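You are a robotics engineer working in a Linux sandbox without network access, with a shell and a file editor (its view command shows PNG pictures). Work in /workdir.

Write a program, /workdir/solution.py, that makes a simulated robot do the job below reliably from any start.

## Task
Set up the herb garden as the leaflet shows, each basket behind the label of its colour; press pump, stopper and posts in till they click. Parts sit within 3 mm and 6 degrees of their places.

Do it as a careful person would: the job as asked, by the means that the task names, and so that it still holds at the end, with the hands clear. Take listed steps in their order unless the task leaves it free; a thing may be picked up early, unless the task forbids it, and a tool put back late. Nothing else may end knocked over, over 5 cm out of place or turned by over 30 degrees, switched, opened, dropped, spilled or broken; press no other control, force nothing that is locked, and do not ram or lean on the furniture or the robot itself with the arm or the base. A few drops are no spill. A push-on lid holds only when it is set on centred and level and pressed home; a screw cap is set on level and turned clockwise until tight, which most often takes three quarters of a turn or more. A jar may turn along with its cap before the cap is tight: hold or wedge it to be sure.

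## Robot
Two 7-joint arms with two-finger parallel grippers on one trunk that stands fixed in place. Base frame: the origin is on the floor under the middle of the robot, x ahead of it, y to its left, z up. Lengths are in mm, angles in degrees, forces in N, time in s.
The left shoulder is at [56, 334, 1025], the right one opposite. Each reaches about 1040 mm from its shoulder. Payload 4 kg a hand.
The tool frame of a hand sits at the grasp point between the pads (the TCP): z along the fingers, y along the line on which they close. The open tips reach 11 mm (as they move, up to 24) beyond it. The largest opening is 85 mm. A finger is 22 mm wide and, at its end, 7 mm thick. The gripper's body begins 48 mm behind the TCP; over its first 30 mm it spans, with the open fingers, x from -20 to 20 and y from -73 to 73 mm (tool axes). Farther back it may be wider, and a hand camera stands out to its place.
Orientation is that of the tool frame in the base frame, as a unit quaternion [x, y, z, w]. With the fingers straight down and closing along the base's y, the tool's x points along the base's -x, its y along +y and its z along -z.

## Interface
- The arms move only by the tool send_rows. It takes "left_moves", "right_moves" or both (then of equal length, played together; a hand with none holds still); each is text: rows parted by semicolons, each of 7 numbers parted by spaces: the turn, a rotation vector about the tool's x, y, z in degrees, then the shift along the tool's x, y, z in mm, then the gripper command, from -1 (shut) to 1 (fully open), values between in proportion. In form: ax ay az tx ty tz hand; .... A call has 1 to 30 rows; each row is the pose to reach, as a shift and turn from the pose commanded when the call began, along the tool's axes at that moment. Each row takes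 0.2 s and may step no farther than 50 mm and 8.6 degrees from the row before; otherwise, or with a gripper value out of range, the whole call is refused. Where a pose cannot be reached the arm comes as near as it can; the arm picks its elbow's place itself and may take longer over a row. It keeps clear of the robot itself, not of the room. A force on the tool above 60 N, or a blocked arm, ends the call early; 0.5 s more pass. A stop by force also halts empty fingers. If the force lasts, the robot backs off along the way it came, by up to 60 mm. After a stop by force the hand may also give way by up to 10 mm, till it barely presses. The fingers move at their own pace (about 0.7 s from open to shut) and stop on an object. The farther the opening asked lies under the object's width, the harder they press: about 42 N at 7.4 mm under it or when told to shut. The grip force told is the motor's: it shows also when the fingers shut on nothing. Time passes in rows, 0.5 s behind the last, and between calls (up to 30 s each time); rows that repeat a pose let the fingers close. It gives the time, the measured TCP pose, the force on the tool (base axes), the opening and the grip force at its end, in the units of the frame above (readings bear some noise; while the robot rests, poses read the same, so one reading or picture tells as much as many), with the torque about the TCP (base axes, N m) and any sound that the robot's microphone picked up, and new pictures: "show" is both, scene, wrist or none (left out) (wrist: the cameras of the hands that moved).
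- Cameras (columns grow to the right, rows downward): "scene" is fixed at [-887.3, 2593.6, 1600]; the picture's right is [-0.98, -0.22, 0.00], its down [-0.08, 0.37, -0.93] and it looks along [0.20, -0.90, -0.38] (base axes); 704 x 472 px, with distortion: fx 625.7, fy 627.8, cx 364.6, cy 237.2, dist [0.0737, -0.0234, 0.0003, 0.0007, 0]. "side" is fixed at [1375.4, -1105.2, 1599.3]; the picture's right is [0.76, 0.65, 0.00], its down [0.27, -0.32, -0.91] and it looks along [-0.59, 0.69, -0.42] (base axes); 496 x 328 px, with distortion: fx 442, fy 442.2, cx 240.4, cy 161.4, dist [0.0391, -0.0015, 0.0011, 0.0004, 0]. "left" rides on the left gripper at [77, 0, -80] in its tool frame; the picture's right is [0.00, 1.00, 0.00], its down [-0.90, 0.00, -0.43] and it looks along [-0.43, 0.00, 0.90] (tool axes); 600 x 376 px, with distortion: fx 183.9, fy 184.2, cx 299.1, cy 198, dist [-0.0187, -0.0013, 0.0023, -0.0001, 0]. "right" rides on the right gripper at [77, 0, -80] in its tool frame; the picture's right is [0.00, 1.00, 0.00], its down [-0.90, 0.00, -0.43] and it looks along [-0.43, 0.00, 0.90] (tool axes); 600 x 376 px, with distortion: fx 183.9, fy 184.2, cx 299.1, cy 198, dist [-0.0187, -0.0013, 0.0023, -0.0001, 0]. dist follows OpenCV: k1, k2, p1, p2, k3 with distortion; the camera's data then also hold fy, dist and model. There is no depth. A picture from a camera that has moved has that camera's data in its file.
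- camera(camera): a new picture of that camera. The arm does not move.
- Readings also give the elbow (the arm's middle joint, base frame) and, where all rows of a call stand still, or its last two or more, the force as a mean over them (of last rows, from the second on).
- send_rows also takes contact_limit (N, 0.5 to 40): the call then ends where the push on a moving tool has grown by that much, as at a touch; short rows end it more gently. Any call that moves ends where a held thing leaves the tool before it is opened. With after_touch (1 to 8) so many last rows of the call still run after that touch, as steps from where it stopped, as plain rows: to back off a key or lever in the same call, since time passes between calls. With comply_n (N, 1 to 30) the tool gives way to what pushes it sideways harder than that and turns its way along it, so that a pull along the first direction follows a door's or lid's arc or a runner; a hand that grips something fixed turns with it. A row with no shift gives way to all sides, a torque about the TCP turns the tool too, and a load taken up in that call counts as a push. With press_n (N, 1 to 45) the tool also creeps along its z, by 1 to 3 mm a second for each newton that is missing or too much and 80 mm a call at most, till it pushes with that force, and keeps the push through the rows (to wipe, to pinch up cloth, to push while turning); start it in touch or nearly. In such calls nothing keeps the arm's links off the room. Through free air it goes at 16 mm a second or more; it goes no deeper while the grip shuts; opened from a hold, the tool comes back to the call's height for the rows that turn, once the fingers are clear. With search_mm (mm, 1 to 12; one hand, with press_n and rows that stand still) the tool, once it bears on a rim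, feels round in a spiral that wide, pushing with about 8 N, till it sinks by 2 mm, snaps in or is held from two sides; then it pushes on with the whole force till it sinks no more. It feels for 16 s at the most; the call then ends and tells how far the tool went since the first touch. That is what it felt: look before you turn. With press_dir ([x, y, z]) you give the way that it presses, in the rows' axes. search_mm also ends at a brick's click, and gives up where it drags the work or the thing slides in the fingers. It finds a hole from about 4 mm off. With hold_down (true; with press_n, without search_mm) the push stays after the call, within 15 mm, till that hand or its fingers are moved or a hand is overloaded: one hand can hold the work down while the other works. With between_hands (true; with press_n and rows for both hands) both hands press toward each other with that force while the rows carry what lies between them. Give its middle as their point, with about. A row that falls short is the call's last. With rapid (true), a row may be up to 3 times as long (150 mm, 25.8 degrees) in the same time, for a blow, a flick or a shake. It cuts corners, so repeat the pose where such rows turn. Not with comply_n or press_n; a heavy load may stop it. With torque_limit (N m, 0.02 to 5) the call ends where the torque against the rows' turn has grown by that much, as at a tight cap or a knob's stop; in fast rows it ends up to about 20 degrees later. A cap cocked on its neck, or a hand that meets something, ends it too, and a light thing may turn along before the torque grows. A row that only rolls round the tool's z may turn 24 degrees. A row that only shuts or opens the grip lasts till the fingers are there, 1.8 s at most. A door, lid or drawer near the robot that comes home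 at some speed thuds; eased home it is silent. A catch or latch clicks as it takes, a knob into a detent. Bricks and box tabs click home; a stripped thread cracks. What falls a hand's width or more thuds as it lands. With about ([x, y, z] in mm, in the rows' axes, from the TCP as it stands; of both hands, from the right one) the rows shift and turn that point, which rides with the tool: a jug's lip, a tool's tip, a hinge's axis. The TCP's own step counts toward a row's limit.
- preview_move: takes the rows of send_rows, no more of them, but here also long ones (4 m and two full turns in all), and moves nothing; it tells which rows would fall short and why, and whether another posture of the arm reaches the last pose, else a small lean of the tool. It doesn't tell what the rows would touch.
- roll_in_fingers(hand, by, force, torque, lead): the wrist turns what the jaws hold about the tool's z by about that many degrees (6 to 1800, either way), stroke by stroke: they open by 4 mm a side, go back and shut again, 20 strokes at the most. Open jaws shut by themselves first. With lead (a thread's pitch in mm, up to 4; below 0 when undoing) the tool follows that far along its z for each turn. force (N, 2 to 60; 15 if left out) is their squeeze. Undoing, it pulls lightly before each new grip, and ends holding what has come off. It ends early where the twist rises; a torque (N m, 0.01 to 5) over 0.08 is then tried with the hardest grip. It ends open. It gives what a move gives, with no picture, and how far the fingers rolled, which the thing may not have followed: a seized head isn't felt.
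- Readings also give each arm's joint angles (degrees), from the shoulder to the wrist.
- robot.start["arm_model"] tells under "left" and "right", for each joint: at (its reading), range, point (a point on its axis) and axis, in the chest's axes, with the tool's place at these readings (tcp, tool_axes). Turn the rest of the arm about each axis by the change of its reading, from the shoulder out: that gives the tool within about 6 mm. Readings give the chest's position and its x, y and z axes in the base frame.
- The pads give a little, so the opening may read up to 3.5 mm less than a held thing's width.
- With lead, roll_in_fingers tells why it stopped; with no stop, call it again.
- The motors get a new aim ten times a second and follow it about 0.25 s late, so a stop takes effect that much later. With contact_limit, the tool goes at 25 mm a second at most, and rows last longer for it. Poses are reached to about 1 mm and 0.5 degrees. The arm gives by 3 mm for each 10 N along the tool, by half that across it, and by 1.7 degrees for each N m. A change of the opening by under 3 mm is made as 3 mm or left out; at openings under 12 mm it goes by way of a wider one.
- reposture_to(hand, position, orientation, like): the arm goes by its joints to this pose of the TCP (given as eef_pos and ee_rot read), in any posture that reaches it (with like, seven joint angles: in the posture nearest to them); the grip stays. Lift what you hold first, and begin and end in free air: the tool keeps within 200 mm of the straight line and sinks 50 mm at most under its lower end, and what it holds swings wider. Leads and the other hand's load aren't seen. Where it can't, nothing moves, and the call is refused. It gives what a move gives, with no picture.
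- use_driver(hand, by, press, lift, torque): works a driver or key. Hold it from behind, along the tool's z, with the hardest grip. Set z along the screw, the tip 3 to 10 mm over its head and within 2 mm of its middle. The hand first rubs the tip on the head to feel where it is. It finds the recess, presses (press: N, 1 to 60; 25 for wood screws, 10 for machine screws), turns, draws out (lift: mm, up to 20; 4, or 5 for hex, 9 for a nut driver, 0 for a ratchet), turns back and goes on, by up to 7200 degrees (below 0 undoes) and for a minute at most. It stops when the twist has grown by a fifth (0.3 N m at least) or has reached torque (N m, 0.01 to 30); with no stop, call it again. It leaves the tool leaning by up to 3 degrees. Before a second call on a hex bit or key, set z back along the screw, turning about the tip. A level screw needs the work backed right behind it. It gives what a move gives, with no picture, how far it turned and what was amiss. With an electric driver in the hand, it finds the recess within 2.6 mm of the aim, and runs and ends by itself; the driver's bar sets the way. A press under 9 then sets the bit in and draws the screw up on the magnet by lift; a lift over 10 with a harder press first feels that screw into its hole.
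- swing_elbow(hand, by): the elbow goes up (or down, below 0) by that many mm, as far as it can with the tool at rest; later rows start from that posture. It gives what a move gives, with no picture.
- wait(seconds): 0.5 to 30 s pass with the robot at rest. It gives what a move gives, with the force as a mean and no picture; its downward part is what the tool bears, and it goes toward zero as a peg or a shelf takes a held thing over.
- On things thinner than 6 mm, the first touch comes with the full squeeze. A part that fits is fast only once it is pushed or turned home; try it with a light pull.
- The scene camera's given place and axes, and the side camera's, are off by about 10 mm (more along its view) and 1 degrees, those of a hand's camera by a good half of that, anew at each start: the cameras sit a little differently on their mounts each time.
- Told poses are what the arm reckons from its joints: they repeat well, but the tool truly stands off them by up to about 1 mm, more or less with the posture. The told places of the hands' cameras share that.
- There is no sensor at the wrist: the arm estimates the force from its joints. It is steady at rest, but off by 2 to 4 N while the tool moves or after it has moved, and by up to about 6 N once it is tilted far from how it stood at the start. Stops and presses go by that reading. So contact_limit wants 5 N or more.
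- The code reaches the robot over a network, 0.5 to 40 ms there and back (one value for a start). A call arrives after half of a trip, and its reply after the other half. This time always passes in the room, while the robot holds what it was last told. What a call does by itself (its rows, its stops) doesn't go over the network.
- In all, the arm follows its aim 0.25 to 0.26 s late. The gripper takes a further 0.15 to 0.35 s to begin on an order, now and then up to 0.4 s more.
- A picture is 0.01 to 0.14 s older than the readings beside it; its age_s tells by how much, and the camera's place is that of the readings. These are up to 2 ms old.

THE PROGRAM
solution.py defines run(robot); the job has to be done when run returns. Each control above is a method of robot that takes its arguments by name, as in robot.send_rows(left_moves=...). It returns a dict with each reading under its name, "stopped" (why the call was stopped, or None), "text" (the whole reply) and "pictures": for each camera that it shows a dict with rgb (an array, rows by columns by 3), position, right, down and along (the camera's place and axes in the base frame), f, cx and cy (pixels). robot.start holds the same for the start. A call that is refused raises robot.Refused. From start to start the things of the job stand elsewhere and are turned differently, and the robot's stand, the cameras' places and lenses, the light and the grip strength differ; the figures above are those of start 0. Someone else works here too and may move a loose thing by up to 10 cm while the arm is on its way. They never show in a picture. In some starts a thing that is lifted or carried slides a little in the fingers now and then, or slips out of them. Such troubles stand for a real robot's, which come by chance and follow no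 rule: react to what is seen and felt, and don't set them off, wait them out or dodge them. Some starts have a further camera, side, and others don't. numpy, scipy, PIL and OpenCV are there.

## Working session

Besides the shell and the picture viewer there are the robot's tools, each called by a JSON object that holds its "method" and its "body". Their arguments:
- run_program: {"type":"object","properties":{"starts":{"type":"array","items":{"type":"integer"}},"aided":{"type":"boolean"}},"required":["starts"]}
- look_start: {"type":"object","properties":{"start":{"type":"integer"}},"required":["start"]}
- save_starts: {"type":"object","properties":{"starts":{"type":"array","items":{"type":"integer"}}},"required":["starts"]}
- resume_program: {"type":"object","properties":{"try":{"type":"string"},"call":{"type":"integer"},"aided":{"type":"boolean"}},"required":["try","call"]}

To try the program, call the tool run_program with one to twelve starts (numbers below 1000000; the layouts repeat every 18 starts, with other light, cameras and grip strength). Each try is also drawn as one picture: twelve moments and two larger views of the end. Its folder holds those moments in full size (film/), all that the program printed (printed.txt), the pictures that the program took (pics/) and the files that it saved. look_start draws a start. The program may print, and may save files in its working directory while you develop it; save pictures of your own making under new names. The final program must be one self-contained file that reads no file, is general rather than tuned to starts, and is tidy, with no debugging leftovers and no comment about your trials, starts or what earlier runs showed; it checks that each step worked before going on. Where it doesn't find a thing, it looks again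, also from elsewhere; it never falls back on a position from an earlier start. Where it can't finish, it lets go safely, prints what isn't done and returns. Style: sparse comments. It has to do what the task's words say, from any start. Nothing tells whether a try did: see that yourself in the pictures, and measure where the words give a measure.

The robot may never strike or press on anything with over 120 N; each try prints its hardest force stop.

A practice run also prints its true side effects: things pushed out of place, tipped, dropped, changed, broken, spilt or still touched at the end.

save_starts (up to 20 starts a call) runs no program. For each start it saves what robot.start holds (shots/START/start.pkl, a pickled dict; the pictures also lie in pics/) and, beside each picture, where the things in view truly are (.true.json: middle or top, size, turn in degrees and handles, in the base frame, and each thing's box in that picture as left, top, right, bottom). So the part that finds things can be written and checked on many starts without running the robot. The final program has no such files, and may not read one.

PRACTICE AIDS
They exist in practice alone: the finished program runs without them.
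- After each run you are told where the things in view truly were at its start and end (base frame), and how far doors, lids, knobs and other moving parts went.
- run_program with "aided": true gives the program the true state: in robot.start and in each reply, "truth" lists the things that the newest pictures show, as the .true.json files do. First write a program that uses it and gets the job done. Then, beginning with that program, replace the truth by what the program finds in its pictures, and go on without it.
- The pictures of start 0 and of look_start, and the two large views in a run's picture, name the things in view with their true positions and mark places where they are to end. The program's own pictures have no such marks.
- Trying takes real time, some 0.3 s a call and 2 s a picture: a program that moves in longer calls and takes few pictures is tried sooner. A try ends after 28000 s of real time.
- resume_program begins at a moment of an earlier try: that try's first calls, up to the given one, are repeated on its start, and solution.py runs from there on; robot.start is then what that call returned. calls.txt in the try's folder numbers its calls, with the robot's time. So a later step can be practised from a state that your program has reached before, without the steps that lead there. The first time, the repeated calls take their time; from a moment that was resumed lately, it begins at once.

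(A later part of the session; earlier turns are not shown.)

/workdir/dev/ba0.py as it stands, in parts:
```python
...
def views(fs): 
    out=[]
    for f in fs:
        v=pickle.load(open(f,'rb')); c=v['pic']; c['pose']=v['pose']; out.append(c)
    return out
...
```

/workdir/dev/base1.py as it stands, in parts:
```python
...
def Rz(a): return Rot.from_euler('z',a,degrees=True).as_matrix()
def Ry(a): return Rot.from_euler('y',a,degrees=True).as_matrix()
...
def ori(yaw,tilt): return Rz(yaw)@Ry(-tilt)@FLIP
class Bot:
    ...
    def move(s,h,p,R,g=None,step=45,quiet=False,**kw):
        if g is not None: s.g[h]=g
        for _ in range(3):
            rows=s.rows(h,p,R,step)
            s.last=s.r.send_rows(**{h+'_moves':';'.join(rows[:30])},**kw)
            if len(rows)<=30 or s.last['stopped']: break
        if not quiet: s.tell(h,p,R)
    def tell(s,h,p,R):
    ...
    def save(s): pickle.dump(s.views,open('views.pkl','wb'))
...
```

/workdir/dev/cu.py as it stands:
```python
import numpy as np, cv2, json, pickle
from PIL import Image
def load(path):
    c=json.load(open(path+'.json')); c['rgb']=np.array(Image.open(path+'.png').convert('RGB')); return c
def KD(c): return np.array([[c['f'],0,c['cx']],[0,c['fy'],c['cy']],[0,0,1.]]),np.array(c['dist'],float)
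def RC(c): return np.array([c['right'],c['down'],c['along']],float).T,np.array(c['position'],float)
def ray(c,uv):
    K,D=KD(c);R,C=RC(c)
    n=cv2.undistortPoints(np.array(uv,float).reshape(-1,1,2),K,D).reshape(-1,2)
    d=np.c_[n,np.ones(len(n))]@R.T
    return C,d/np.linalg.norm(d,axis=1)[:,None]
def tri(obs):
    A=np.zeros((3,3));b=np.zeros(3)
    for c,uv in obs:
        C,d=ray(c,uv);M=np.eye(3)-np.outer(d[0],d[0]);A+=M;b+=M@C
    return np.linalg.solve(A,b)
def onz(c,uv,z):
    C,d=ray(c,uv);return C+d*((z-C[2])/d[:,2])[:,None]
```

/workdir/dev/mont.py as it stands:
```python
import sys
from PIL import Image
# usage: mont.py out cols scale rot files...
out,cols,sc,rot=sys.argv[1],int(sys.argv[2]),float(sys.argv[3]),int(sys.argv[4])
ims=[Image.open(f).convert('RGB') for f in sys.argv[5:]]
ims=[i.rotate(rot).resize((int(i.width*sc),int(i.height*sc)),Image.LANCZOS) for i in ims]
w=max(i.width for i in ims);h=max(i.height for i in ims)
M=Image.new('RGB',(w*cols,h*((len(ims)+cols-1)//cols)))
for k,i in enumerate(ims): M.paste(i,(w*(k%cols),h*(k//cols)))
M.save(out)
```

View /workdir/tmp/a.png

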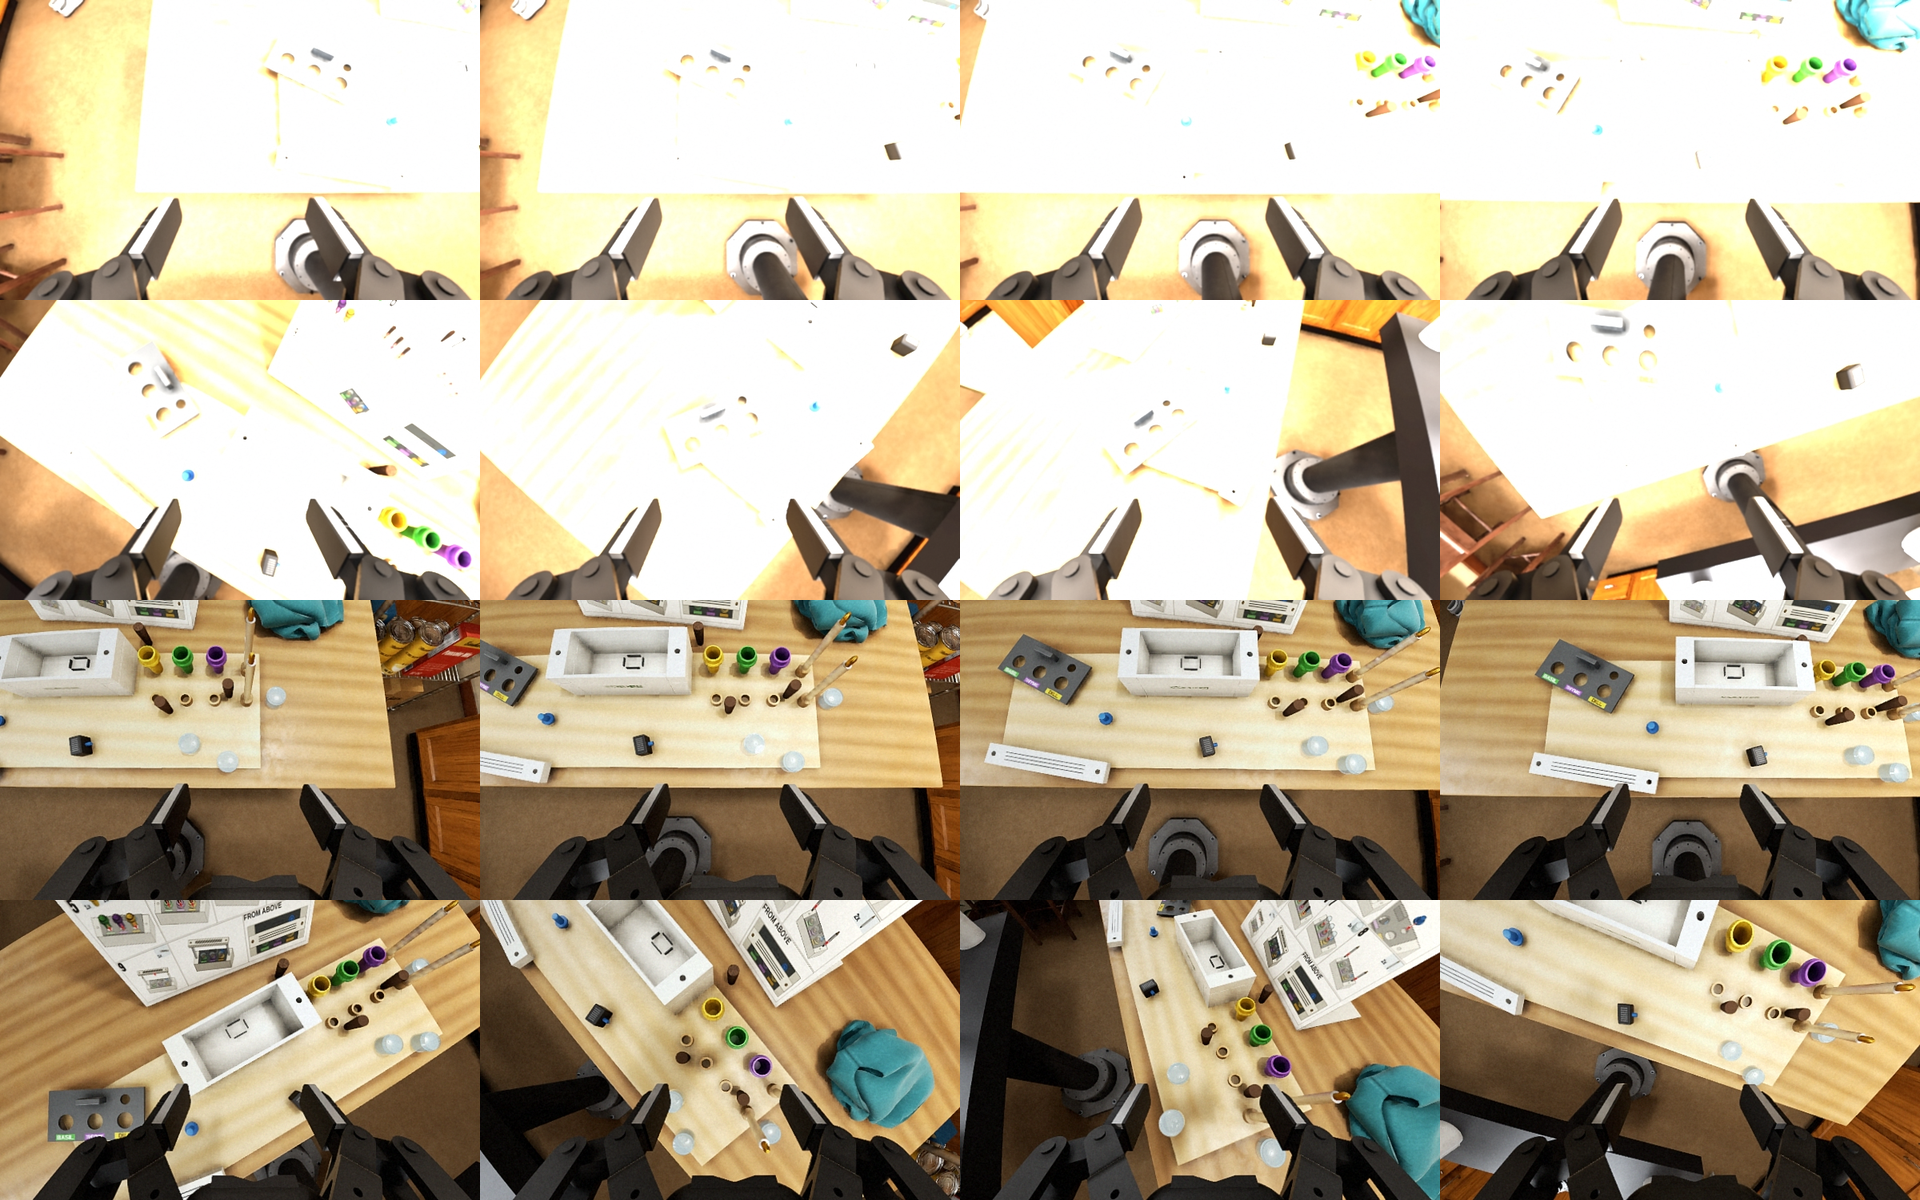

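{"method": "save_starts", "body": {"starts": [18,19,20,21,22,23,24,25,26,27,28,29,30,31,32,33,34,35,36,37]}}

```text
shots/18: start.pkl, pics/000_scene.true.json, pics/000_right.true.json, pics/000_left.true.json, pics/000_side.true.json
shots/19: start.pkl, pics/000_scene.true.json, pics/000_right.true.json, pics/000_left.true.json, pics/000_side.true.json
shots/20: start.pkl, pics/000_scene.true.json, pics/000_right.true.json, pics/000_left.true.json, pics/000_side.true.json
shots/21: start.pkl, pics/000_scene.true.json, pics/000_right.true.json, pics/000_left.true.json, pics/000_side.true.json
shots/22: start.pkl, pics/000_scene.true.json, pics/000_right.true.json, pics/000_left.true.json, pics/000_side.true.json
shots/23: start.pkl, pics/000_scene.true.json, pics/000_right.true.json, pics/000_left.true.json, pics/000_side.true.json
shots/24: start.pkl, pics/000_scene.true.json, pics/000_right.true.json, pics/000_left.true.json, pics/000_side.true.json
shots/25: start.pkl, pics/000_scene.true.json, pics/000_right.true.json, pics/000_left.true.json, pics/000_side.true.json
shots/26: start.pkl, pics/000_scene.true.json, pics/000_right.true.json, pics/000_left.true.json, pics/000_side.true.json
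shots/27: start.pkl, pics/000_scene.true.json, pics/000_right.true.json, pics/000_left.true.json, pics/000_side.true.json
shots/28: start.pkl, pics/000_scene.true.json, pics/000_right.true.json, pics/000_left.true.json, pics/000_side.true.json
shots/29: start.pkl, pics/000_scene.true.json, pics/000_right.true.json, pics/000_left.true.json, pics/000_side.true.json
shots/30: start.pkl, pics/000_scene.true.json, pics/000_right.true.json, pics/000_left.true.json, pics/000_side.true.json
shots/31: start.pkl, pics/000_scene.true.json, pics/000_right.true.json, pics/000_left.true.json, pics/000_side.true.json
shots/32: start.pkl, pics/000_scene.true.json, pics/000_right.true.json, pics/000_left.true.json, pics/000_side.true.json
shots/33: start.pkl, pics/000_scene.true.json, pics/000_right.true.json, pics/000_left.true.json, pics/000_side.true.json
shots/34: start.pkl, pics/000_scene.true.json, pics/000_right.true.json, pics/000_left.true.json, pics/000_side.true.json
shots/35: start.pkl, pics/000_scene.true.json, pics/000_right.true.json, pics/000_left.true.json, pics/000_side.true.json
shots/36: start.pkl, pics/000_scene.true.json, pics/000_right.true.json, pics/000_left.true.json, pics/000_side.true.json
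shots/37: start.pkl, pics/000_scene.true.json, pics/000_right.true.json, pics/000_left.true.json, pics/000_side.true.json
```

{"method": "save_starts", "body": {"starts": [38,39,40,41,42,43,44,45,46,47,48,49,50,51,52,53,54,55,56,57]}}

```text
shots/38: start.pkl, pics/000_scene.true.json, pics/000_right.true.json, pics/000_left.true.json, pics/000_side.true.json
shots/39: start.pkl, pics/000_scene.true.json, pics/000_right.true.json, pics/000_left.true.json, pics/000_side.true.json
shots/40: start.pkl, pics/000_scene.true.json, pics/000_right.true.json, pics/000_left.true.json, pics/000_side.true.json
shots/41: start.pkl, pics/000_scene.true.json, pics/000_right.true.json, pics/000_left.true.json, pics/000_side.true.json
shots/42: start.pkl, pics/000_scene.true.json, pics/000_right.true.json, pics/000_left.true.json, pics/000_side.true.json
shots/43: start.pkl, pics/000_scene.true.json, pics/000_right.true.json, pics/000_left.true.json, pics/000_side.true.json
shots/44: start.pkl, pics/000_scene.true.json, pics/000_right.true.json, pics/000_left.true.json, pics/000_side.true.json
shots/45: start.pkl, pics/000_scene.true.json, pics/000_right.true.json, pics/000_left.true.json, pics/000_side.true.json
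shots/46: start.pkl, pics/000_scene.true.json, pics/000_right.true.json, pics/000_left.true.json, pics/000_side.true.json
shots/47: start.pkl, pics/000_scene.true.json, pics/000_right.true.json, pics/000_left.true.json, pics/000_side.true.json
shots/48: start.pkl, pics/000_scene.true.json, pics/000_right.true.json, pics/000_left.true.json, pics/000_side.true.json
shots/49: start.pkl, pics/000_scene.true.json, pics/000_right.true.json, pics/000_left.true.json, pics/000_side.true.json
shots/50: start.pkl, pics/000_scene.true.json, pics/000_right.true.json, pics/000_left.true.json, pics/000_side.true.json
shots/51: start.pkl, pics/000_scene.true.json, pics/000_right.true.json, pics/000_left.true.json, pics/000_side.true.json
shots/52: start.pkl, pics/000_scene.true.json, pics/000_right.true.json, pics/000_left.true.json, pics/000_side.true.json
shots/53: start.pkl, pics/000_scene.true.json, pics/000_right.true.json, pics/000_left.true.json, pics/000_side.true.json
shots/54: start.pkl, pics/000_scene.true.json, pics/000_right.true.json, pics/000_left.true.json, pics/000_side.true.json
shots/55: start.pkl, pics/000_scene.true.json, pics/000_right.true.json, pics/000_left.true.json, pics/000_side.true.json
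shots/56: start.pkl, pics/000_scene.true.json, pics/000_right.true.json, pics/000_left.true.json, pics/000_side.true.json
shots/57: start.pkl, pics/000_scene.true.json, pics/000_right.true.json, pics/000_left.true.json, pics/000_side.true.json
```

{"method": "save_starts", "body": {"starts": [58,59,60,61,62,63,64,65,66,67,68,69,70,71,72,73,74,75,76,77]}}

```text
shots/58: start.pkl, pics/000_scene.true.json, pics/000_right.true.json, pics/000_left.true.json, pics/000_side.true.json
shots/59: start.pkl, pics/000_scene.true.json, pics/000_right.true.json, pics/000_left.true.json, pics/000_side.true.json
shots/60: start.pkl, pics/000_scene.true.json, pics/000_right.true.json, pics/000_left.true.json, pics/000_side.true.json
shots/61: start.pkl, pics/000_scene.true.json, pics/000_right.true.json, pics/000_left.true.json, pics/000_side.true.json
shots/62: start.pkl, pics/000_scene.true.json, pics/000_right.true.json, pics/000_left.true.json, pics/000_side.true.json
shots/63: start.pkl, pics/000_scene.true.json, pics/000_right.true.json, pics/000_left.true.json, pics/000_side.true.json
shots/64: start.pkl, pics/000_scene.true.json, pics/000_right.true.json, pics/000_left.true.json, pics/000_side.true.json
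shots/65: start.pkl, pics/000_scene.true.json, pics/000_right.true.json, pics/000_left.true.json, pics/000_side.true.json
shots/66: start.pkl, pics/000_scene.true.json, pics/000_right.true.json, pics/000_left.true.json, pics/000_side.true.json
shots/67: start.pkl, pics/000_scene.true.json, pics/000_right.true.json, pics/000_left.true.json, pics/000_side.true.json
shots/68: start.pkl, pics/000_scene.true.json, pics/000_right.true.json, pics/000_left.true.json, pics/000_side.true.json
shots/69: start.pkl, pics/000_scene.true.json, pics/000_right.true.json, pics/000_left.true.json, pics/000_side.true.json
shots/70: start.pkl, pics/000_scene.true.json, pics/000_right.true.json, pics/000_left.true.json, pics/000_side.true.json
shots/71: start.pkl, pics/000_scene.true.json, pics/000_right.true.json, pics/000_left.true.json, pics/000_side.true.json
shots/72: start.pkl, pics/000_scene.true.json, pics/000_right.true.json, pics/000_left.true.json, pics/000_side.true.json
shots/73: start.pkl, pics/000_scene.true.json, pics/000_right.true.json, pics/000_left.true.json, pics/000_side.true.json
shots/74: start.pkl, pics/000_scene.true.json, pics/000_right.true.json, pics/000_left.true.json, pics/000_side.true.json
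shots/75: start.pkl, pics/000_scene.true.json, pics/000_right.true.json, pics/000_left.true.json, pics/000_side.true.json
shots/76: start.pkl, pics/000_scene.true.json, pics/000_right.true.json, pics/000_left.true.json, pics/000_side.true.json
shots/77: start.pkl, pics/000_scene.true.json, pics/000_right.true.json, pics/000_left.true.json, pics/000_side.true.json
```

```bash
cd /workdir; python3 -c "
import pickle,numpy as np,json,glob
from PIL import Image
def th(s):
    d=set()
    for f in glob.glob(f'shots/{s}/pics/*.true.json'):
        for t in json.load(open(f))['things']: d.add((t['name'],tuple(t['centre'])))
    return d
M=Image.new('RGB',(160*12,100*13))
for s in range(78):
    st=pickle.load(open(f'shots/{s}/start.pkl','rb'))
    o=[]
    for k,h in enumerate(('left','right')):
        im=st['pictures'][h]['rgb']; o+=[round(im.mean()),round((im.min(2)>245).mean(),2)]
        i=2*s+k; M.paste(Image.fromarray(im).resize((160,100),Image.LANCZOS),(160*(i%12),100*(i//12)))
    if max(o[1],o[3])>0.05 or min(o[0],o[2])<50 or len(th(s)^th(s%18))>1 or len(st['pictures'])<4: print(s,o,len(th(s)^th(s%18)),list(st['pictures']))
M.save('tmp/a.png')
"
```

```text
4 [136, np.float64(0.06), 104, np.float64(0.02)] 0 ['scene', 'right', 'left', 'side']
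12 [218, np.float64(0.34), 109, np.float64(0.01)] 0 ['scene', 'right', 'left', 'side']
19 [109, np.float64(0.0), 132, np.float64(0.03)] 2 ['scene', 'right', 'left', 'side']
26 [129, np.float64(0.03), 98, np.float64(0.0)] 2 ['scene', 'right', 'left', 'side']
28 [130, np.float64(0.08), 92, np.float64(0.01)] 1 ['scene', 'right', 'left', 'side']
31 [120, np.float64(0.02), 102, np.float64(0.02)] 2 ['scene', 'right', 'left', 'side']
40 [114, np.float64(0.01), 95, np.float64(0.0)] 2 ['scene', 'right', 'left', 'side']
43 [104, np.float64(0.0), 107, np.float64(0.01)] 2 ['scene', 'right', 'left', 'side']
57 [130, np.float64(0.05), 106, np.float64(0.02)] 2 ['scene', 'right', 'left', 'side']
64 [111, np.float64(0.0), 116, np.float64(0.02)] 2 ['scene', 'right', 'left', 'side']
74 [112, np.float64(0.0), 136, np.float64(0.06)] 1 ['scene', 'right', 'left', 'side']
76 [124, np.float64(0.02), 91, np.float64(0.0)] 2 ['scene', 'right', 'left', 'side']
```

View /workdir/tmp/a.png

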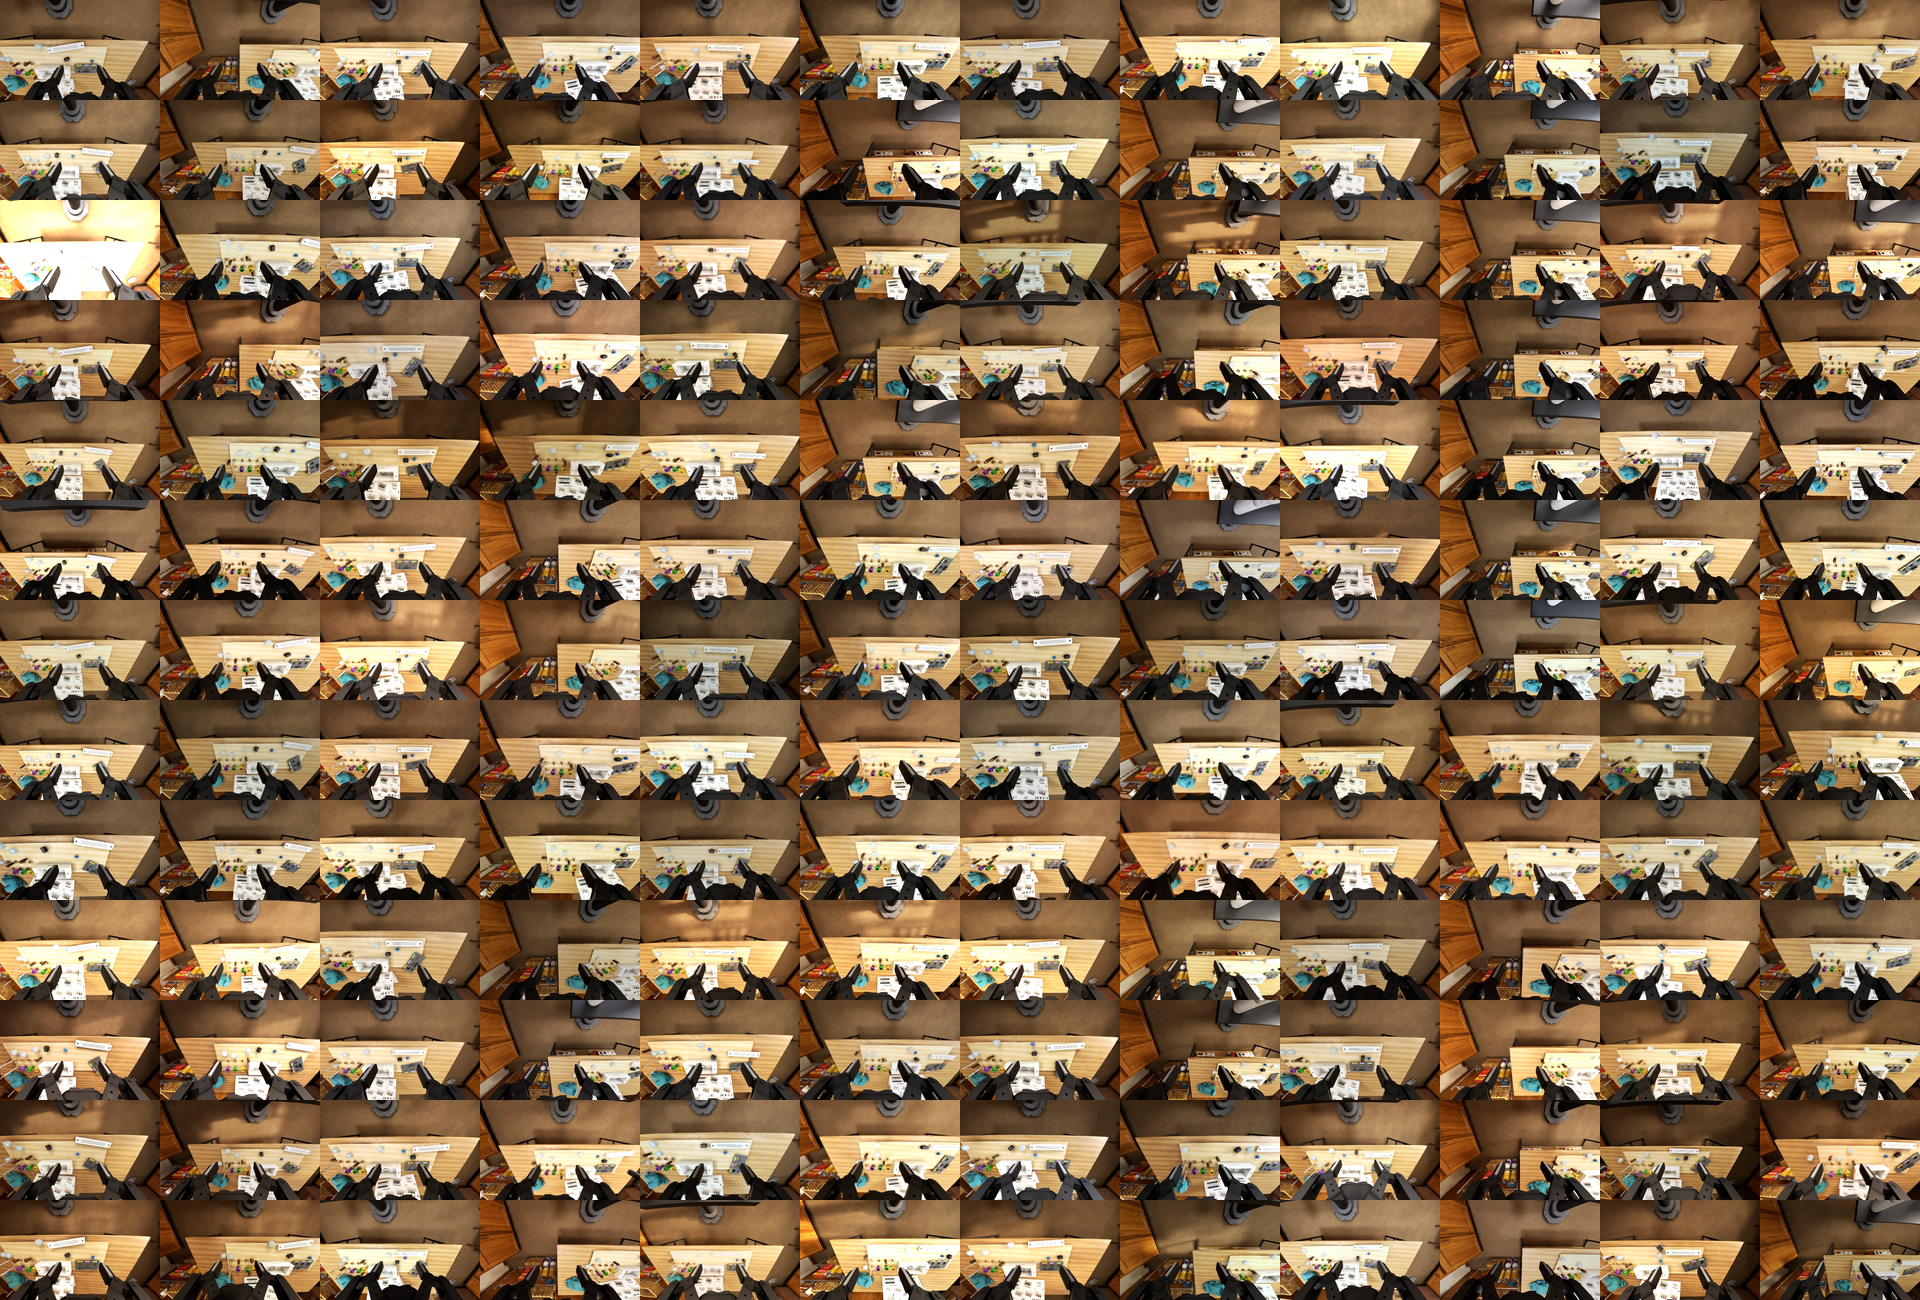

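```bash
cd /workdir; sed -i 's/if not quiet: s.tell(h,p,R)/if VERB or s.last["stopped"]: s.tell(h,p,R)/; s/^FLIP=/VERB=0\nFLIP=/' dev/base1.py solution.py
```

```text
(no output)
```

{"method": "run_program", "body": {"starts": [0,1,3,4,7,8,11,13,15,17], "aided": true}}

```text
start 0: the program ran to its end; ended at 41 s after 35 calls; force stops 0; side effects: none; picture: runs/009_start0/film.png
truly, at the start (base frame, mm): grow deck middle [740.0, 415.0, 746.0], turned -90.0 degrees; basil basket middle [775.0, -112.0, 756.0], turned 5.0 degrees; peat plug middle [675.0, -82.0, 755.0], turned -13.0 degrees; clear dome middle [531.0, 56.0, 747.0], turned -124.0 degrees; thyme basket middle [765.0, -197.0, 756.0], turned -90.0 degrees; peat plug middle [850.0, -84.0, 743.0], turned -42.0 degrees; clear dome middle [640.0, -253.0, 747.0], turned -7.0 degrees; dill basket middle [765.0, -53.0, 756.0], turned -90.0 degrees; peat plug middle [685.0, -190.0, 755.0], turned -90.0 degrees; clear dome middle [639.0, -321.0, 735.0], turned 75.0 degrees; light bar middle [537.0, 251.0, 740.0], turned -81.0 degrees; water pump middle [639.0, 253.0, 745.0], turned 113.0 degrees; filler stopper middle [656.0, 460.0, 743.0], turned 152.0 degrees; lamp post middle [760.0, -263.0, 801.0], turned -90.0 degrees; lamp post middle [685.0, -263.0, 801.0], turned -90.0 degrees; garden board middle [670.0, 135.0, 735.0], turned -90.0 degrees
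truly, at the end (base frame, mm): grow deck middle [740.0, 415.0, 746.0], turned -90.0 degrees; basil basket middle [775.0, -112.0, 756.0], turned 5.0 degrees; peat plug middle [675.0, -82.0, 755.0], turned -13.0 degrees; clear dome middle [531.0, 56.0, 747.0], turned -124.0 degrees; thyme basket middle [765.0, -197.0, 756.0], turned -90.0 degrees; peat plug middle [850.0, -84.0, 743.0], turned -42.0 degrees; clear dome middle [640.0, -253.0, 747.0], turned -7.0 degrees; dill basket middle [765.0, -53.0, 756.0], turned -90.0 degrees; peat plug middle [685.0, -190.0, 755.0], turned -90.0 degrees; clear dome middle [639.0, -321.0, 735.0], turned 75.0 degrees; light bar middle [537.0, 251.0, 740.0], turned -81.0 degrees; water pump middle [639.0, 253.0, 745.0], turned 113.0 degrees; filler stopper middle [656.0, 460.0, 743.0], turned 152.0 degrees; lamp post middle [760.0, -263.0, 801.0], turned -90.0 degrees; lamp post middle [685.0, -263.0, 801.0], turned -90.0 degrees; garden board middle [670.0, 135.0, 735.0], turned -90.0 degrees
real 62.10737323760986

start 1: the program ran to its end; ended at 42 s after 35 calls; force stops 0; side effects: none; picture: runs/009_start1/film.png
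truly, at the start (base frame, mm): grow deck middle [755.0, 499.0, 746.0], turned -27.0 degrees; basil basket middle [765.0, -125.0, 756.0], turned -90.0 degrees; peat plug middle [649.0, -57.0, 755.0], turned -113.0 degrees; clear dome middle [584.0, 194.0, 747.0], turned -61.0 degrees; thyme basket middle [765.0, -197.0, 756.0], turned -90.0 degrees; peat plug middle [834.0, -128.0, 743.0], turned -126.0 degrees; clear dome middle [694.0, -317.0, 741.0], turned -11.0 degrees; dill basket middle [743.0, -59.0, 756.0], turned 63.0 degrees; peat plug middle [761.0, -330.0, 743.0], turned 2.0 degrees; clear dome middle [624.0, -235.0, 747.0], turned 103.0 degrees; light bar middle [570.0, 405.0, 740.0], turned -90.0 degrees; water pump middle [665.0, 278.0, 745.0], turned 94.0 degrees; filler stopper middle [621.0, 354.0, 743.0], turned 86.0 degrees; lamp post middle [760.0, -263.0, 801.0], turned -90.0 degrees; lamp post middle [685.0, -263.0, 801.0], turned -90.0 degrees; garden board middle [670.0, 135.0, 735.0], turned -90.0 degrees
truly, at the end (base frame, mm): grow deck middle [755.0, 499.0, 746.0], turned -27.0 degrees; basil basket middle [765.0, -125.0, 756.0], turned -90.0 degrees; peat plug middle [649.0, -57.0, 755.0], turned -113.0 degrees; clear dome middle [584.0, 194.0, 747.0], turned -61.0 degrees; thyme basket middle [765.0, -197.0, 756.0], turned -90.0 degrees; peat plug middle [834.0, -128.0, 743.0], turned -126.0 degrees; clear dome middle [694.0, -317.0, 741.0], turned -11.0 degrees; dill basket middle [743.0, -59.0, 756.0], turned 63.0 degrees; peat plug middle [761.0, -330.0, 743.0], turned 2.0 degrees; clear dome middle [624.0, -235.0, 747.0], turned 103.0 degrees; light bar middle [570.0, 405.0, 740.0], turned -90.0 degrees; water pump middle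 [665.0, 278.0, 745.0], turned 94.0 degrees; filler stopper middle [621.0, 354.0, 743.0], turned 86.0 degrees; lamp post middle [760.0, -263.0, 801.0], turned -90.0 degrees; lamp post middle [685.0, -263.0, 801.0], turned -90.0 degrees; garden board middle [670.0, 135.0, 735.0], turned -90.0 degrees
real 57.79900360107422

start 3: the program ran to its end; ended at 42 s after 35 calls; force stops 0; side effects: none; picture: runs/009_start3/film.png
truly, at the start (base frame, mm): grow deck middle [740.0, 315.0, 746.0], turned -90.0 degrees; basil basket middle [765.0, -225.0, 756.0], turned -90.0 degrees; peat plug middle [698.0, -132.0, 755.0], turned 96.0 degrees; clear dome middle [531.0, -14.0, 747.0], turned -55.0 degrees; thyme basket middle [765.0, -297.0, 756.0], turned -90.0 degrees; peat plug middle [845.0, -140.0, 743.0], turned -29.0 degrees; clear dome middle [595.0, -245.0, 747.0], turned -90.0 degrees; dill basket middle [783.0, -152.0, 756.0], turned -160.0 degrees; peat plug middle [682.0, -406.0, 743.0], turned -9.0 degrees; clear dome middle [598.0, -385.0, 747.0], turned -43.0 degrees; light bar middle [521.0, 254.0, 737.0], turned 94.0 degrees; water pump middle [631.0, 377.0, 745.0], turned -80.0 degrees; filler stopper middle [648.0, 281.0, 743.0], turned 117.0 degrees; lamp post middle [760.0, -363.0, 801.0], turned -90.0 degrees; lamp post middle [685.0, -363.0, 801.0], turned -90.0 degrees; garden board middle [670.0, 35.0, 735.0], turned -90.0 degrees
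truly, at the end (base frame, mm): grow deck middle [740.0, 315.0, 746.0], turned -90.0 degrees; basil basket middle [765.0, -225.0, 756.0], turned -90.0 degrees; peat plug middle [698.0, -132.0, 755.0], turned 96.0 degrees; clear dome middle [531.0, -14.0, 747.0], turned -55.0 degrees; thyme basket middle [765.0, -297.0, 756.0], turned -90.0 degrees; peat plug middle [845.0, -140.0, 743.0], turned -29.0 degrees; clear dome middle [595.0, -245.0, 747.0], turned -90.0 degrees; dill basket middle [783.0, -152.0, 756.0], turned -160.0 degrees; peat plug middle [682.0, -406.0, 743.0], turned -9.0 degrees; clear dome middle [598.0, -385.0, 747.0], turned -43.0 degrees; light bar middle [521.0, 254.0, 737.0], turned 94.0 degrees; water pump middle [631.0, 377.0, 745.0], turned -80.0 degrees; filler stopper middle [648.0, 281.0, 743.0], turned 117.0 degrees; lamp post middle [760.0, -363.0, 801.0], turned -90.0 degrees; lamp post middle [685.0, -363.0, 801.0], turned -90.0 degrees; garden board middle [670.0, 35.0, 735.0], turned -90.0 degrees
real 62.5955924987793

start 4: the program ran to its end; ended at 41 s after 35 calls; force stops 0; side effects: none; picture: runs/009_start4/film.png
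truly, at the start (base frame, mm): grow deck middle [746.0, 436.0, 746.0], turned -101.0 degrees; basil basket middle [765.0, -125.0, 756.0], turned -90.0 degrees; peat plug middle [820.0, -138.0, 743.0], turned 43.0 degrees; clear dome middle [626.0, -97.0, 747.0], turned -89.0 degrees; thyme basket middle [765.0, -197.0, 756.0], turned -90.0 degrees; peat plug middle [691.0, -34.0, 755.0], turned -66.0 degrees; clear dome middle [575.0, -274.0, 747.0], turned -25.0 degrees; dill basket middle [765.0, -53.0, 756.0], turned -90.0 degrees; peat plug middle [654.0, -224.0, 755.0], turned 86.0 degrees; clear dome middle [734.0, -321.0, 735.0], turned 112.0 degrees; light bar middle [539.0, 355.0, 740.0], turned -89.0 degrees; water pump middle [659.0, 257.0, 745.0], turned 3.0 degrees; filler stopper middle [610.0, 370.0, 743.0], turned -119.0 degrees; lamp post middle [760.0, -263.0, 801.0], turned -90.0 degrees; lamp post middle [685.0, -263.0, 801.0], turned -90.0 degrees; garden board middle [670.0, 135.0, 735.0], turned -90.0 degrees
truly, at the end (base frame, mm): grow deck middle [746.0, 436.0, 746.0], turned -101.0 degrees; basil basket middle [765.0, -125.0, 756.0], turned -90.0 degrees; peat plug middle [820.0, -138.0, 743.0], turned 43.0 degrees; clear dome middle [626.0, -97.0, 747.0], turned -89.0 degrees; thyme basket middle [765.0, -197.0, 756.0], turned -90.0 degrees; peat plug middle [691.0, -34.0, 755.0], turned -66.0 degrees; clear dome middle [575.0, -274.0, 747.0], turned -25.0 degrees; dill basket middle [765.0, -53.0, 756.0], turned -90.0 degrees; peat plug middle [654.0, -224.0, 755.0], turned 86.0 degrees; clear dome middle [734.0, -321.0, 735.0], turned 112.0 degrees; light bar middle [539.0, 355.0, 740.0], turned -89.0 degrees; water pump middle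 [659.0, 257.0, 745.0], turned 3.0 degrees; filler stopper middle [610.0, 370.0, 743.0], turned -119.0 degrees; lamp post middle [760.0, -263.0, 801.0], turned -90.0 degrees; lamp post middle [685.0, -263.0, 801.0], turned -90.0 degrees; garden board middle [670.0, 135.0, 735.0], turned -90.0 degrees
real 61.409844160079956

start 7: the program ran to its end; ended at 43 s after 35 calls; force stops 0; side effects: none; picture: runs/009_start7/film.png
truly, at the start (base frame, mm): grow deck middle [742.0, 402.0, 746.0], turned 104.0 degrees; basil basket middle [765.0, -175.0, 756.0], turned -90.0 degrees; peat plug middle [834.0, -176.0, 730.0], turned 90.0 degrees; clear dome middle [565.0, 1.0, 747.0], turned 143.0 degrees; thyme basket middle [765.0, -247.0, 756.0], turned -90.0 degrees; peat plug middle [703.0, -95.0, 755.0], turned -57.0 degrees; clear dome middle [595.0, -195.0, 747.0], turned -90.0 degrees; dill basket middle [765.0, -103.0, 756.0], turned -90.0 degrees; peat plug middle [648.0, -333.0, 755.0], turned -17.0 degrees; clear dome middle [725.0, -375.0, 735.0], turned -134.0 degrees; light bar middle [570.0, 355.0, 740.0], turned -90.0 degrees; water pump middle [640.0, 280.0, 750.0], turned -90.0 degrees; filler stopper middle [631.0, 350.0, 743.0], turned 13.0 degrees; lamp post middle [760.0, -313.0, 801.0], turned -90.0 degrees; lamp post middle [685.0, -313.0, 801.0], turned -90.0 degrees; garden board middle [670.0, 85.0, 735.0], turned -90.0 degrees
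truly, at the end (base frame, mm): grow deck middle [742.0, 402.0, 746.0], turned 104.0 degrees; basil basket middle [765.0, -175.0, 756.0], turned -90.0 degrees; peat plug middle [834.0, -176.0, 730.0], turned 90.0 degrees; clear dome middle [565.0, 1.0, 747.0], turned 143.0 degrees; thyme basket middle [765.0, -247.0, 756.0], turned -90.0 degrees; peat plug middle [703.0, -95.0, 755.0], turned -57.0 degrees; clear dome middle [595.0, -195.0, 747.0], turned -90.0 degrees; dill basket middle [765.0, -103.0, 756.0], turned -90.0 degrees; peat plug middle [648.0, -333.0, 755.0], turned -17.0 degrees; clear dome middle [725.0, -375.0, 735.0], turned -134.0 degrees; light bar middle [570.0, 355.0, 740.0], turned -90.0 degrees; water pump middle [640.0, 280.0, 750.0], turned -90.0 degrees; filler stopper middle [631.0, 350.0, 743.0], turned 13.0 degrees; lamp post middle [760.0, -313.0, 801.0], turned -90.0 degrees; lamp post middle [685.0, -313.0, 801.0], turned -90.0 degrees; garden board middle [670.0, 85.0, 735.0], turned -90.0 degrees
real 65.40463662147522

start 8: the program ran to its end; ended at 42 s after 35 calls; force stops 0; side effects: none; picture: runs/009_start8/film.png
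truly, at the start (base frame, mm): grow deck middle [781.0, 348.0, 745.0], turned 94.0 degrees; basil basket middle [765.0, -275.0, 756.0], turned -90.0 degrees; peat plug middle [671.0, -237.0, 755.0], turned 148.0 degrees; clear dome middle [562.0, 5.0, 747.0], turned 51.0 degrees; thyme basket middle [765.0, -347.0, 756.0], turned -90.0 degrees; peat plug middle [847.0, -151.0, 743.0], turned 95.0 degrees; clear dome middle [618.0, -338.0, 747.0], turned 23.0 degrees; dill basket middle [785.0, -216.0, 756.0], turned 177.0 degrees; peat plug middle [606.0, -484.0, 743.0], turned -178.0 degrees; clear dome middle [627.0, -413.0, 747.0], turned 66.0 degrees; light bar middle [639.0, 352.0, 740.0], turned -93.0 degrees; water pump middle [670.0, 92.0, 745.0], turned 65.0 degrees; filler stopper middle [597.0, 65.0, 743.0], turned -176.0 degrees; lamp post middle [760.0, -413.0, 801.0], turned -90.0 degrees; lamp post middle [685.0, -413.0, 801.0], turned -90.0 degrees; garden board middle [670.0, -15.0, 735.0], turned -90.0 degrees
truly, at the end (base frame, mm): grow deck middle [781.0, 348.0, 745.0], turned 94.0 degrees; basil basket middle [765.0, -275.0, 756.0], turned -90.0 degrees; peat plug middle [671.0, -237.0, 755.0], turned 148.0 degrees; clear dome middle [562.0, 5.0, 747.0], turned 51.0 degrees; thyme basket middle [765.0, -347.0, 756.0], turned -90.0 degrees; peat plug middle [847.0, -151.0, 743.0], turned 95.0 degrees; clear dome middle [618.0, -338.0, 747.0], turned 23.0 degrees; dill basket middle [785.0, -216.0, 756.0], turned 177.0 degrees; peat plug middle [606.0, -484.0, 743.0], turned -178.0 degrees; clear dome middle [627.0, -413.0, 747.0], turned 66.0 degrees; light bar middle [639.0, 352.0, 740.0], turned -93.0 degrees; water pump middle [670.0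, 92.0, 745.0], turned 65.0 degrees; filler stopper middle [597.0, 65.0, 743.0], turned -176.0 degrees; lamp post middle [760.0, -413.0, 801.0], turned -90.0 degrees; lamp post middle [685.0, -413.0, 801.0], turned -90.0 degrees; garden board middle [670.0, -15.0, 735.0], turned -90.0 degrees
real 62.42065119743347

start 11: the program ran to its end; ended at 43 s after 35 calls; force stops 0; side effects: none; picture: runs/009_start11/film.png
truly, at the start (base frame, mm): grow deck middle [737.0, 197.0, 746.0], turned -92.0 degrees; basil basket middle [765.0, -325.0, 756.0], turned -90.0 degrees; peat plug middle [652.0, -284.0, 755.0], turned 50.0 degrees; clear dome middle [519.0, -159.0, 743.0], turned -70.0 degrees; thyme basket middle [765.0, -397.0, 756.0], turned -90.0 degrees; peat plug middle [850.0, -296.0, 743.0], turned -118.0 degrees; clear dome middle [634.0, -505.0, 744.0], turned -170.0 degrees; dill basket middle [765.0, -253.0, 756.0], turned -90.0 degrees; peat plug middle [705.0, -426.0, 755.0], turned -116.0 degrees; clear dome middle [723.0, -523.0, 735.0], turned 38.0 degrees; light bar middle [570.0, 205.0, 740.0], turned -90.0 degrees; water pump middle [632.0, 304.0, 745.0], turned -139.0 degrees; filler stopper middle [555.0, 37.0, 743.0], turned 49.0 degrees; lamp post middle [760.0, -463.0, 801.0], turned -90.0 degrees; lamp post middle [685.0, -463.0, 801.0], turned -90.0 degrees; garden board middle [670.0, -65.0, 735.0], turned -90.0 degrees
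truly, at the end (base frame, mm): grow deck middle [737.0, 197.0, 746.0], turned -92.0 degrees; basil basket middle [765.0, -325.0, 756.0], turned -90.0 degrees; peat plug middle [652.0, -284.0, 755.0], turned 50.0 degrees; clear dome middle [519.0, -159.0, 743.0], turned -70.0 degrees; thyme basket middle [765.0, -397.0, 756.0], turned -90.0 degrees; peat plug middle [850.0, -296.0, 743.0], turned -118.0 degrees; clear dome middle [634.0, -505.0, 744.0], turned -170.0 degrees; dill basket middle [765.0, -253.0, 756.0], turned -90.0 degrees; peat plug middle [705.0, -426.0, 755.0], turned -116.0 degrees; clear dome middle [723.0, -523.0, 735.0], turned 38.0 degrees; light bar middle [570.0, 205.0, 740.0], turned -90.0 degrees; water pump middle [632.0, 304.0, 745.0], turned -139.0 degrees; filler stopper middle [555.0, 37.0, 743.0], turned 49.0 degrees; lamp post middle [760.0, -463.0, 801.0], turned -90.0 degrees; lamp post middle [685.0, -463.0, 801.0], turned -90.0 degrees; garden board middle [670.0, -65.0, 735.0], turned -90.0 degrees
real 62.511996030807495

start 13: the program ran to its end; ended at 41 s after 35 calls; force stops 0; side effects: none; picture: runs/009_start13/film.png
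truly, at the start (base frame, mm): grow deck middle [740.0, 415.0, 746.0], turned -90.0 degrees; basil basket middle [765.0, -125.0, 756.0], turned -90.0 degrees; peat plug middle [859.0, -45.0, 743.0], turned 57.0 degrees; clear dome middle [567.0, 120.0, 747.0], turned -137.0 degrees; thyme basket middle [765.0, -197.0, 756.0], turned -90.0 degrees; peat plug middle [703.0, -105.0, 755.0], turned -66.0 degrees; clear dome middle [620.0, -142.0, 747.0], turned 148.0 degrees; dill basket middle [765.0, -53.0, 756.0], turned -90.0 degrees; peat plug middle [673.0, -319.0, 730.0], turned 1.0 degrees; clear dome middle [576.0, -236.0, 747.0], turned -34.0 degrees; light bar middle [566.0, 494.0, 740.0], turned 95.0 degrees; water pump middle [634.0, 367.0, 745.0], turned -85.0 degrees; filler stopper middle [590.0, 292.0, 743.0], turned -60.0 degrees; lamp post middle [760.0, -263.0, 801.0], turned -90.0 degrees; lamp post middle [685.0, -263.0, 801.0], turned -90.0 degrees; garden board middle [670.0, 135.0, 735.0], turned -90.0 degrees
truly, at the end (base frame, mm): grow deck middle [740.0, 415.0, 746.0], turned -90.0 degrees; basil basket middle [765.0, -125.0, 756.0], turned -90.0 degrees; peat plug middle [859.0, -45.0, 743.0], turned 57.0 degrees; clear dome middle [567.0, 120.0, 747.0], turned -137.0 degrees; thyme basket middle [765.0, -197.0, 756.0], turned -90.0 degrees; peat plug middle [703.0, -105.0, 755.0], turned -66.0 degrees; clear dome middle [620.0, -142.0, 747.0], turned 148.0 degrees; dill basket middle [765.0, -53.0, 756.0], turned -90.0 degrees; peat plug middle [673.0, -319.0, 730.0], turned 1.0 degrees; clear dome middle [576.0, -236.0, 747.0], turned -34.0 degrees; light bar middle [566.0, 494.0, 740.0], turned 95.0 degrees; water pump middle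 [634.0, 367.0, 745.0], turned -85.0 degrees; filler stopper middle [590.0, 292.0, 743.0], turned -60.0 degrees; lamp post middle [760.0, -263.0, 801.0], turned -90.0 degrees; lamp post middle [685.0, -263.0, 801.0], turned -90.0 degrees; garden board middle [670.0, 135.0, 735.0], turned -90.0 degrees
real 62.1300048828125

start 15: the program ran to its end; ended at 42 s after 35 calls; force stops 0; side effects: none; picture: runs/009_start15/film.png
truly, at the start (base frame, mm): grow deck middle [742.0, 314.0, 746.0], turned -90.0 degrees; basil basket middle [765.0, -325.0, 756.0], turned -90.0 degrees; peat plug middle [646.0, -215.0, 755.0], turned -63.0 degrees; clear dome middle [575.0, 13.0, 747.0], turned 137.0 degrees; thyme basket middle [765.0, -397.0, 756.0], turned -90.0 degrees; peat plug middle [706.0, -283.0, 755.0], turned 63.0 degrees; clear dome middle [577.0, -459.0, 747.0], turned 158.0 degrees; dill basket middle [765.0, -253.0, 756.0], turned -90.0 degrees; peat plug middle [703.0, -428.0, 755.0], turned 66.0 degrees; clear dome middle [759.0, -518.0, 741.0], turned -37.0 degrees; light bar middle [570.0, 205.0, 740.0], turned -90.0 degrees; water pump middle [581.0, -73.0, 745.0], turned 130.0 degrees; filler stopper middle [640.0, 110.0, 743.0], turned 14.0 degrees; lamp post middle [760.0, -463.0, 801.0], turned -90.0 degrees; lamp post middle [685.0, -463.0, 801.0], turned -90.0 degrees; garden board middle [670.0, -65.0, 735.0], turned -90.0 degrees
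truly, at the end (base frame, mm): grow deck middle [742.0, 314.0, 746.0], turned -90.0 degrees; basil basket middle [765.0, -325.0, 756.0], turned -90.0 degrees; peat plug middle [646.0, -215.0, 755.0], turned -63.0 degrees; clear dome middle [575.0, 13.0, 747.0], turned 137.0 degrees; thyme basket middle [765.0, -397.0, 756.0], turned -90.0 degrees; peat plug middle [706.0, -283.0, 755.0], turned 63.0 degrees; clear dome middle [577.0, -459.0, 747.0], turned 158.0 degrees; dill basket middle [765.0, -253.0, 756.0], turned -90.0 degrees; peat plug middle [703.0, -428.0, 755.0], turned 66.0 degrees; clear dome middle [759.0, -518.0, 741.0], turned -37.0 degrees; light bar middle [570.0, 205.0, 740.0], turned -90.0 degrees; water pump middle [581.0, -73.0, 745.0], turned 130.0 degrees; filler stopper middle [640.0, 110.0, 743.0], turned 14.0 degrees; lamp post middle [760.0, -463.0, 801.0], turned -90.0 degrees; lamp post middle [685.0, -463.0, 801.0], turned -90.0 degrees; garden board middle [670.0, -65.0, 735.0], turned -90.0 degrees
real 59.131800174713135

start 17: the program ran to its end; ended at 42 s after 35 calls; force stops 0; side effects: none; picture: runs/009_start17/film.png
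truly, at the start (base frame, mm): grow deck middle [684.0, 394.0, 746.0], turned -35.0 degrees; basil basket middle [765.0, -225.0, 756.0], turned -90.0 degrees; peat plug middle [663.0, -111.0, 755.0], turned -150.0 degrees; clear dome middle [556.0, -146.0, 747.0], turned 108.0 degrees; thyme basket middle [787.0, -301.0, 756.0], turned -100.0 degrees; peat plug middle [852.0, -169.0, 743.0], turned 160.0 degrees; clear dome middle [626.0, -229.0, 747.0], turned 65.0 degrees; dill basket middle [765.0, -153.0, 756.0], turned -90.0 degrees; peat plug middle [615.0, -297.0, 755.0], turned 42.0 degrees; clear dome middle [625.0, -461.0, 735.0], turned -176.0 degrees; light bar middle [520.0, 215.0, 736.0], turned -91.0 degrees; water pump middle [598.0, 238.0, 745.0], turned 133.0 degrees; filler stopper middle [610.0, 151.0, 743.0], turned 96.0 degrees; lamp post middle [760.0, -363.0, 801.0], turned -90.0 degrees; lamp post middle [685.0, -363.0, 801.0], turned -90.0 degrees
truly, at the end (base frame, mm): grow deck middle [684.0, 394.0, 746.0], turned -35.0 degrees; basil basket middle [765.0, -225.0, 756.0], turned -90.0 degrees; peat plug middle [663.0, -111.0, 755.0], turned -150.0 degrees; clear dome middle [556.0, -146.0, 747.0], turned 108.0 degrees; thyme basket middle [787.0, -301.0, 756.0], turned -100.0 degrees; peat plug middle [852.0, -169.0, 743.0], turned 160.0 degrees; clear dome middle [626.0, -229.0, 747.0], turned 65.0 degrees; dill basket middle [765.0, -153.0, 756.0], turned -90.0 degrees; peat plug middle [615.0, -297.0, 755.0], turned 42.0 degrees; clear dome middle [625.0, -461.0, 735.0], turned -176.0 degrees; light bar middle [520.0, 215.0, 736.0], turned -91.0 degrees; water pump middle [598.0, 238.0, 745.0], turned 133.0 degrees; filler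 stopper middle [610.0, 151.0, 743.0], turned 96.0 degrees; lamp post middle [760.0, -363.0, 801.0], turned -90.0 degrees; lamp post middle [685.0, -363.0, 801.0], turned -90.0 degrees; garden board middle [670.0, 35.0, 735.0], turned -90.0 degrees
real 65.2233636379242
```

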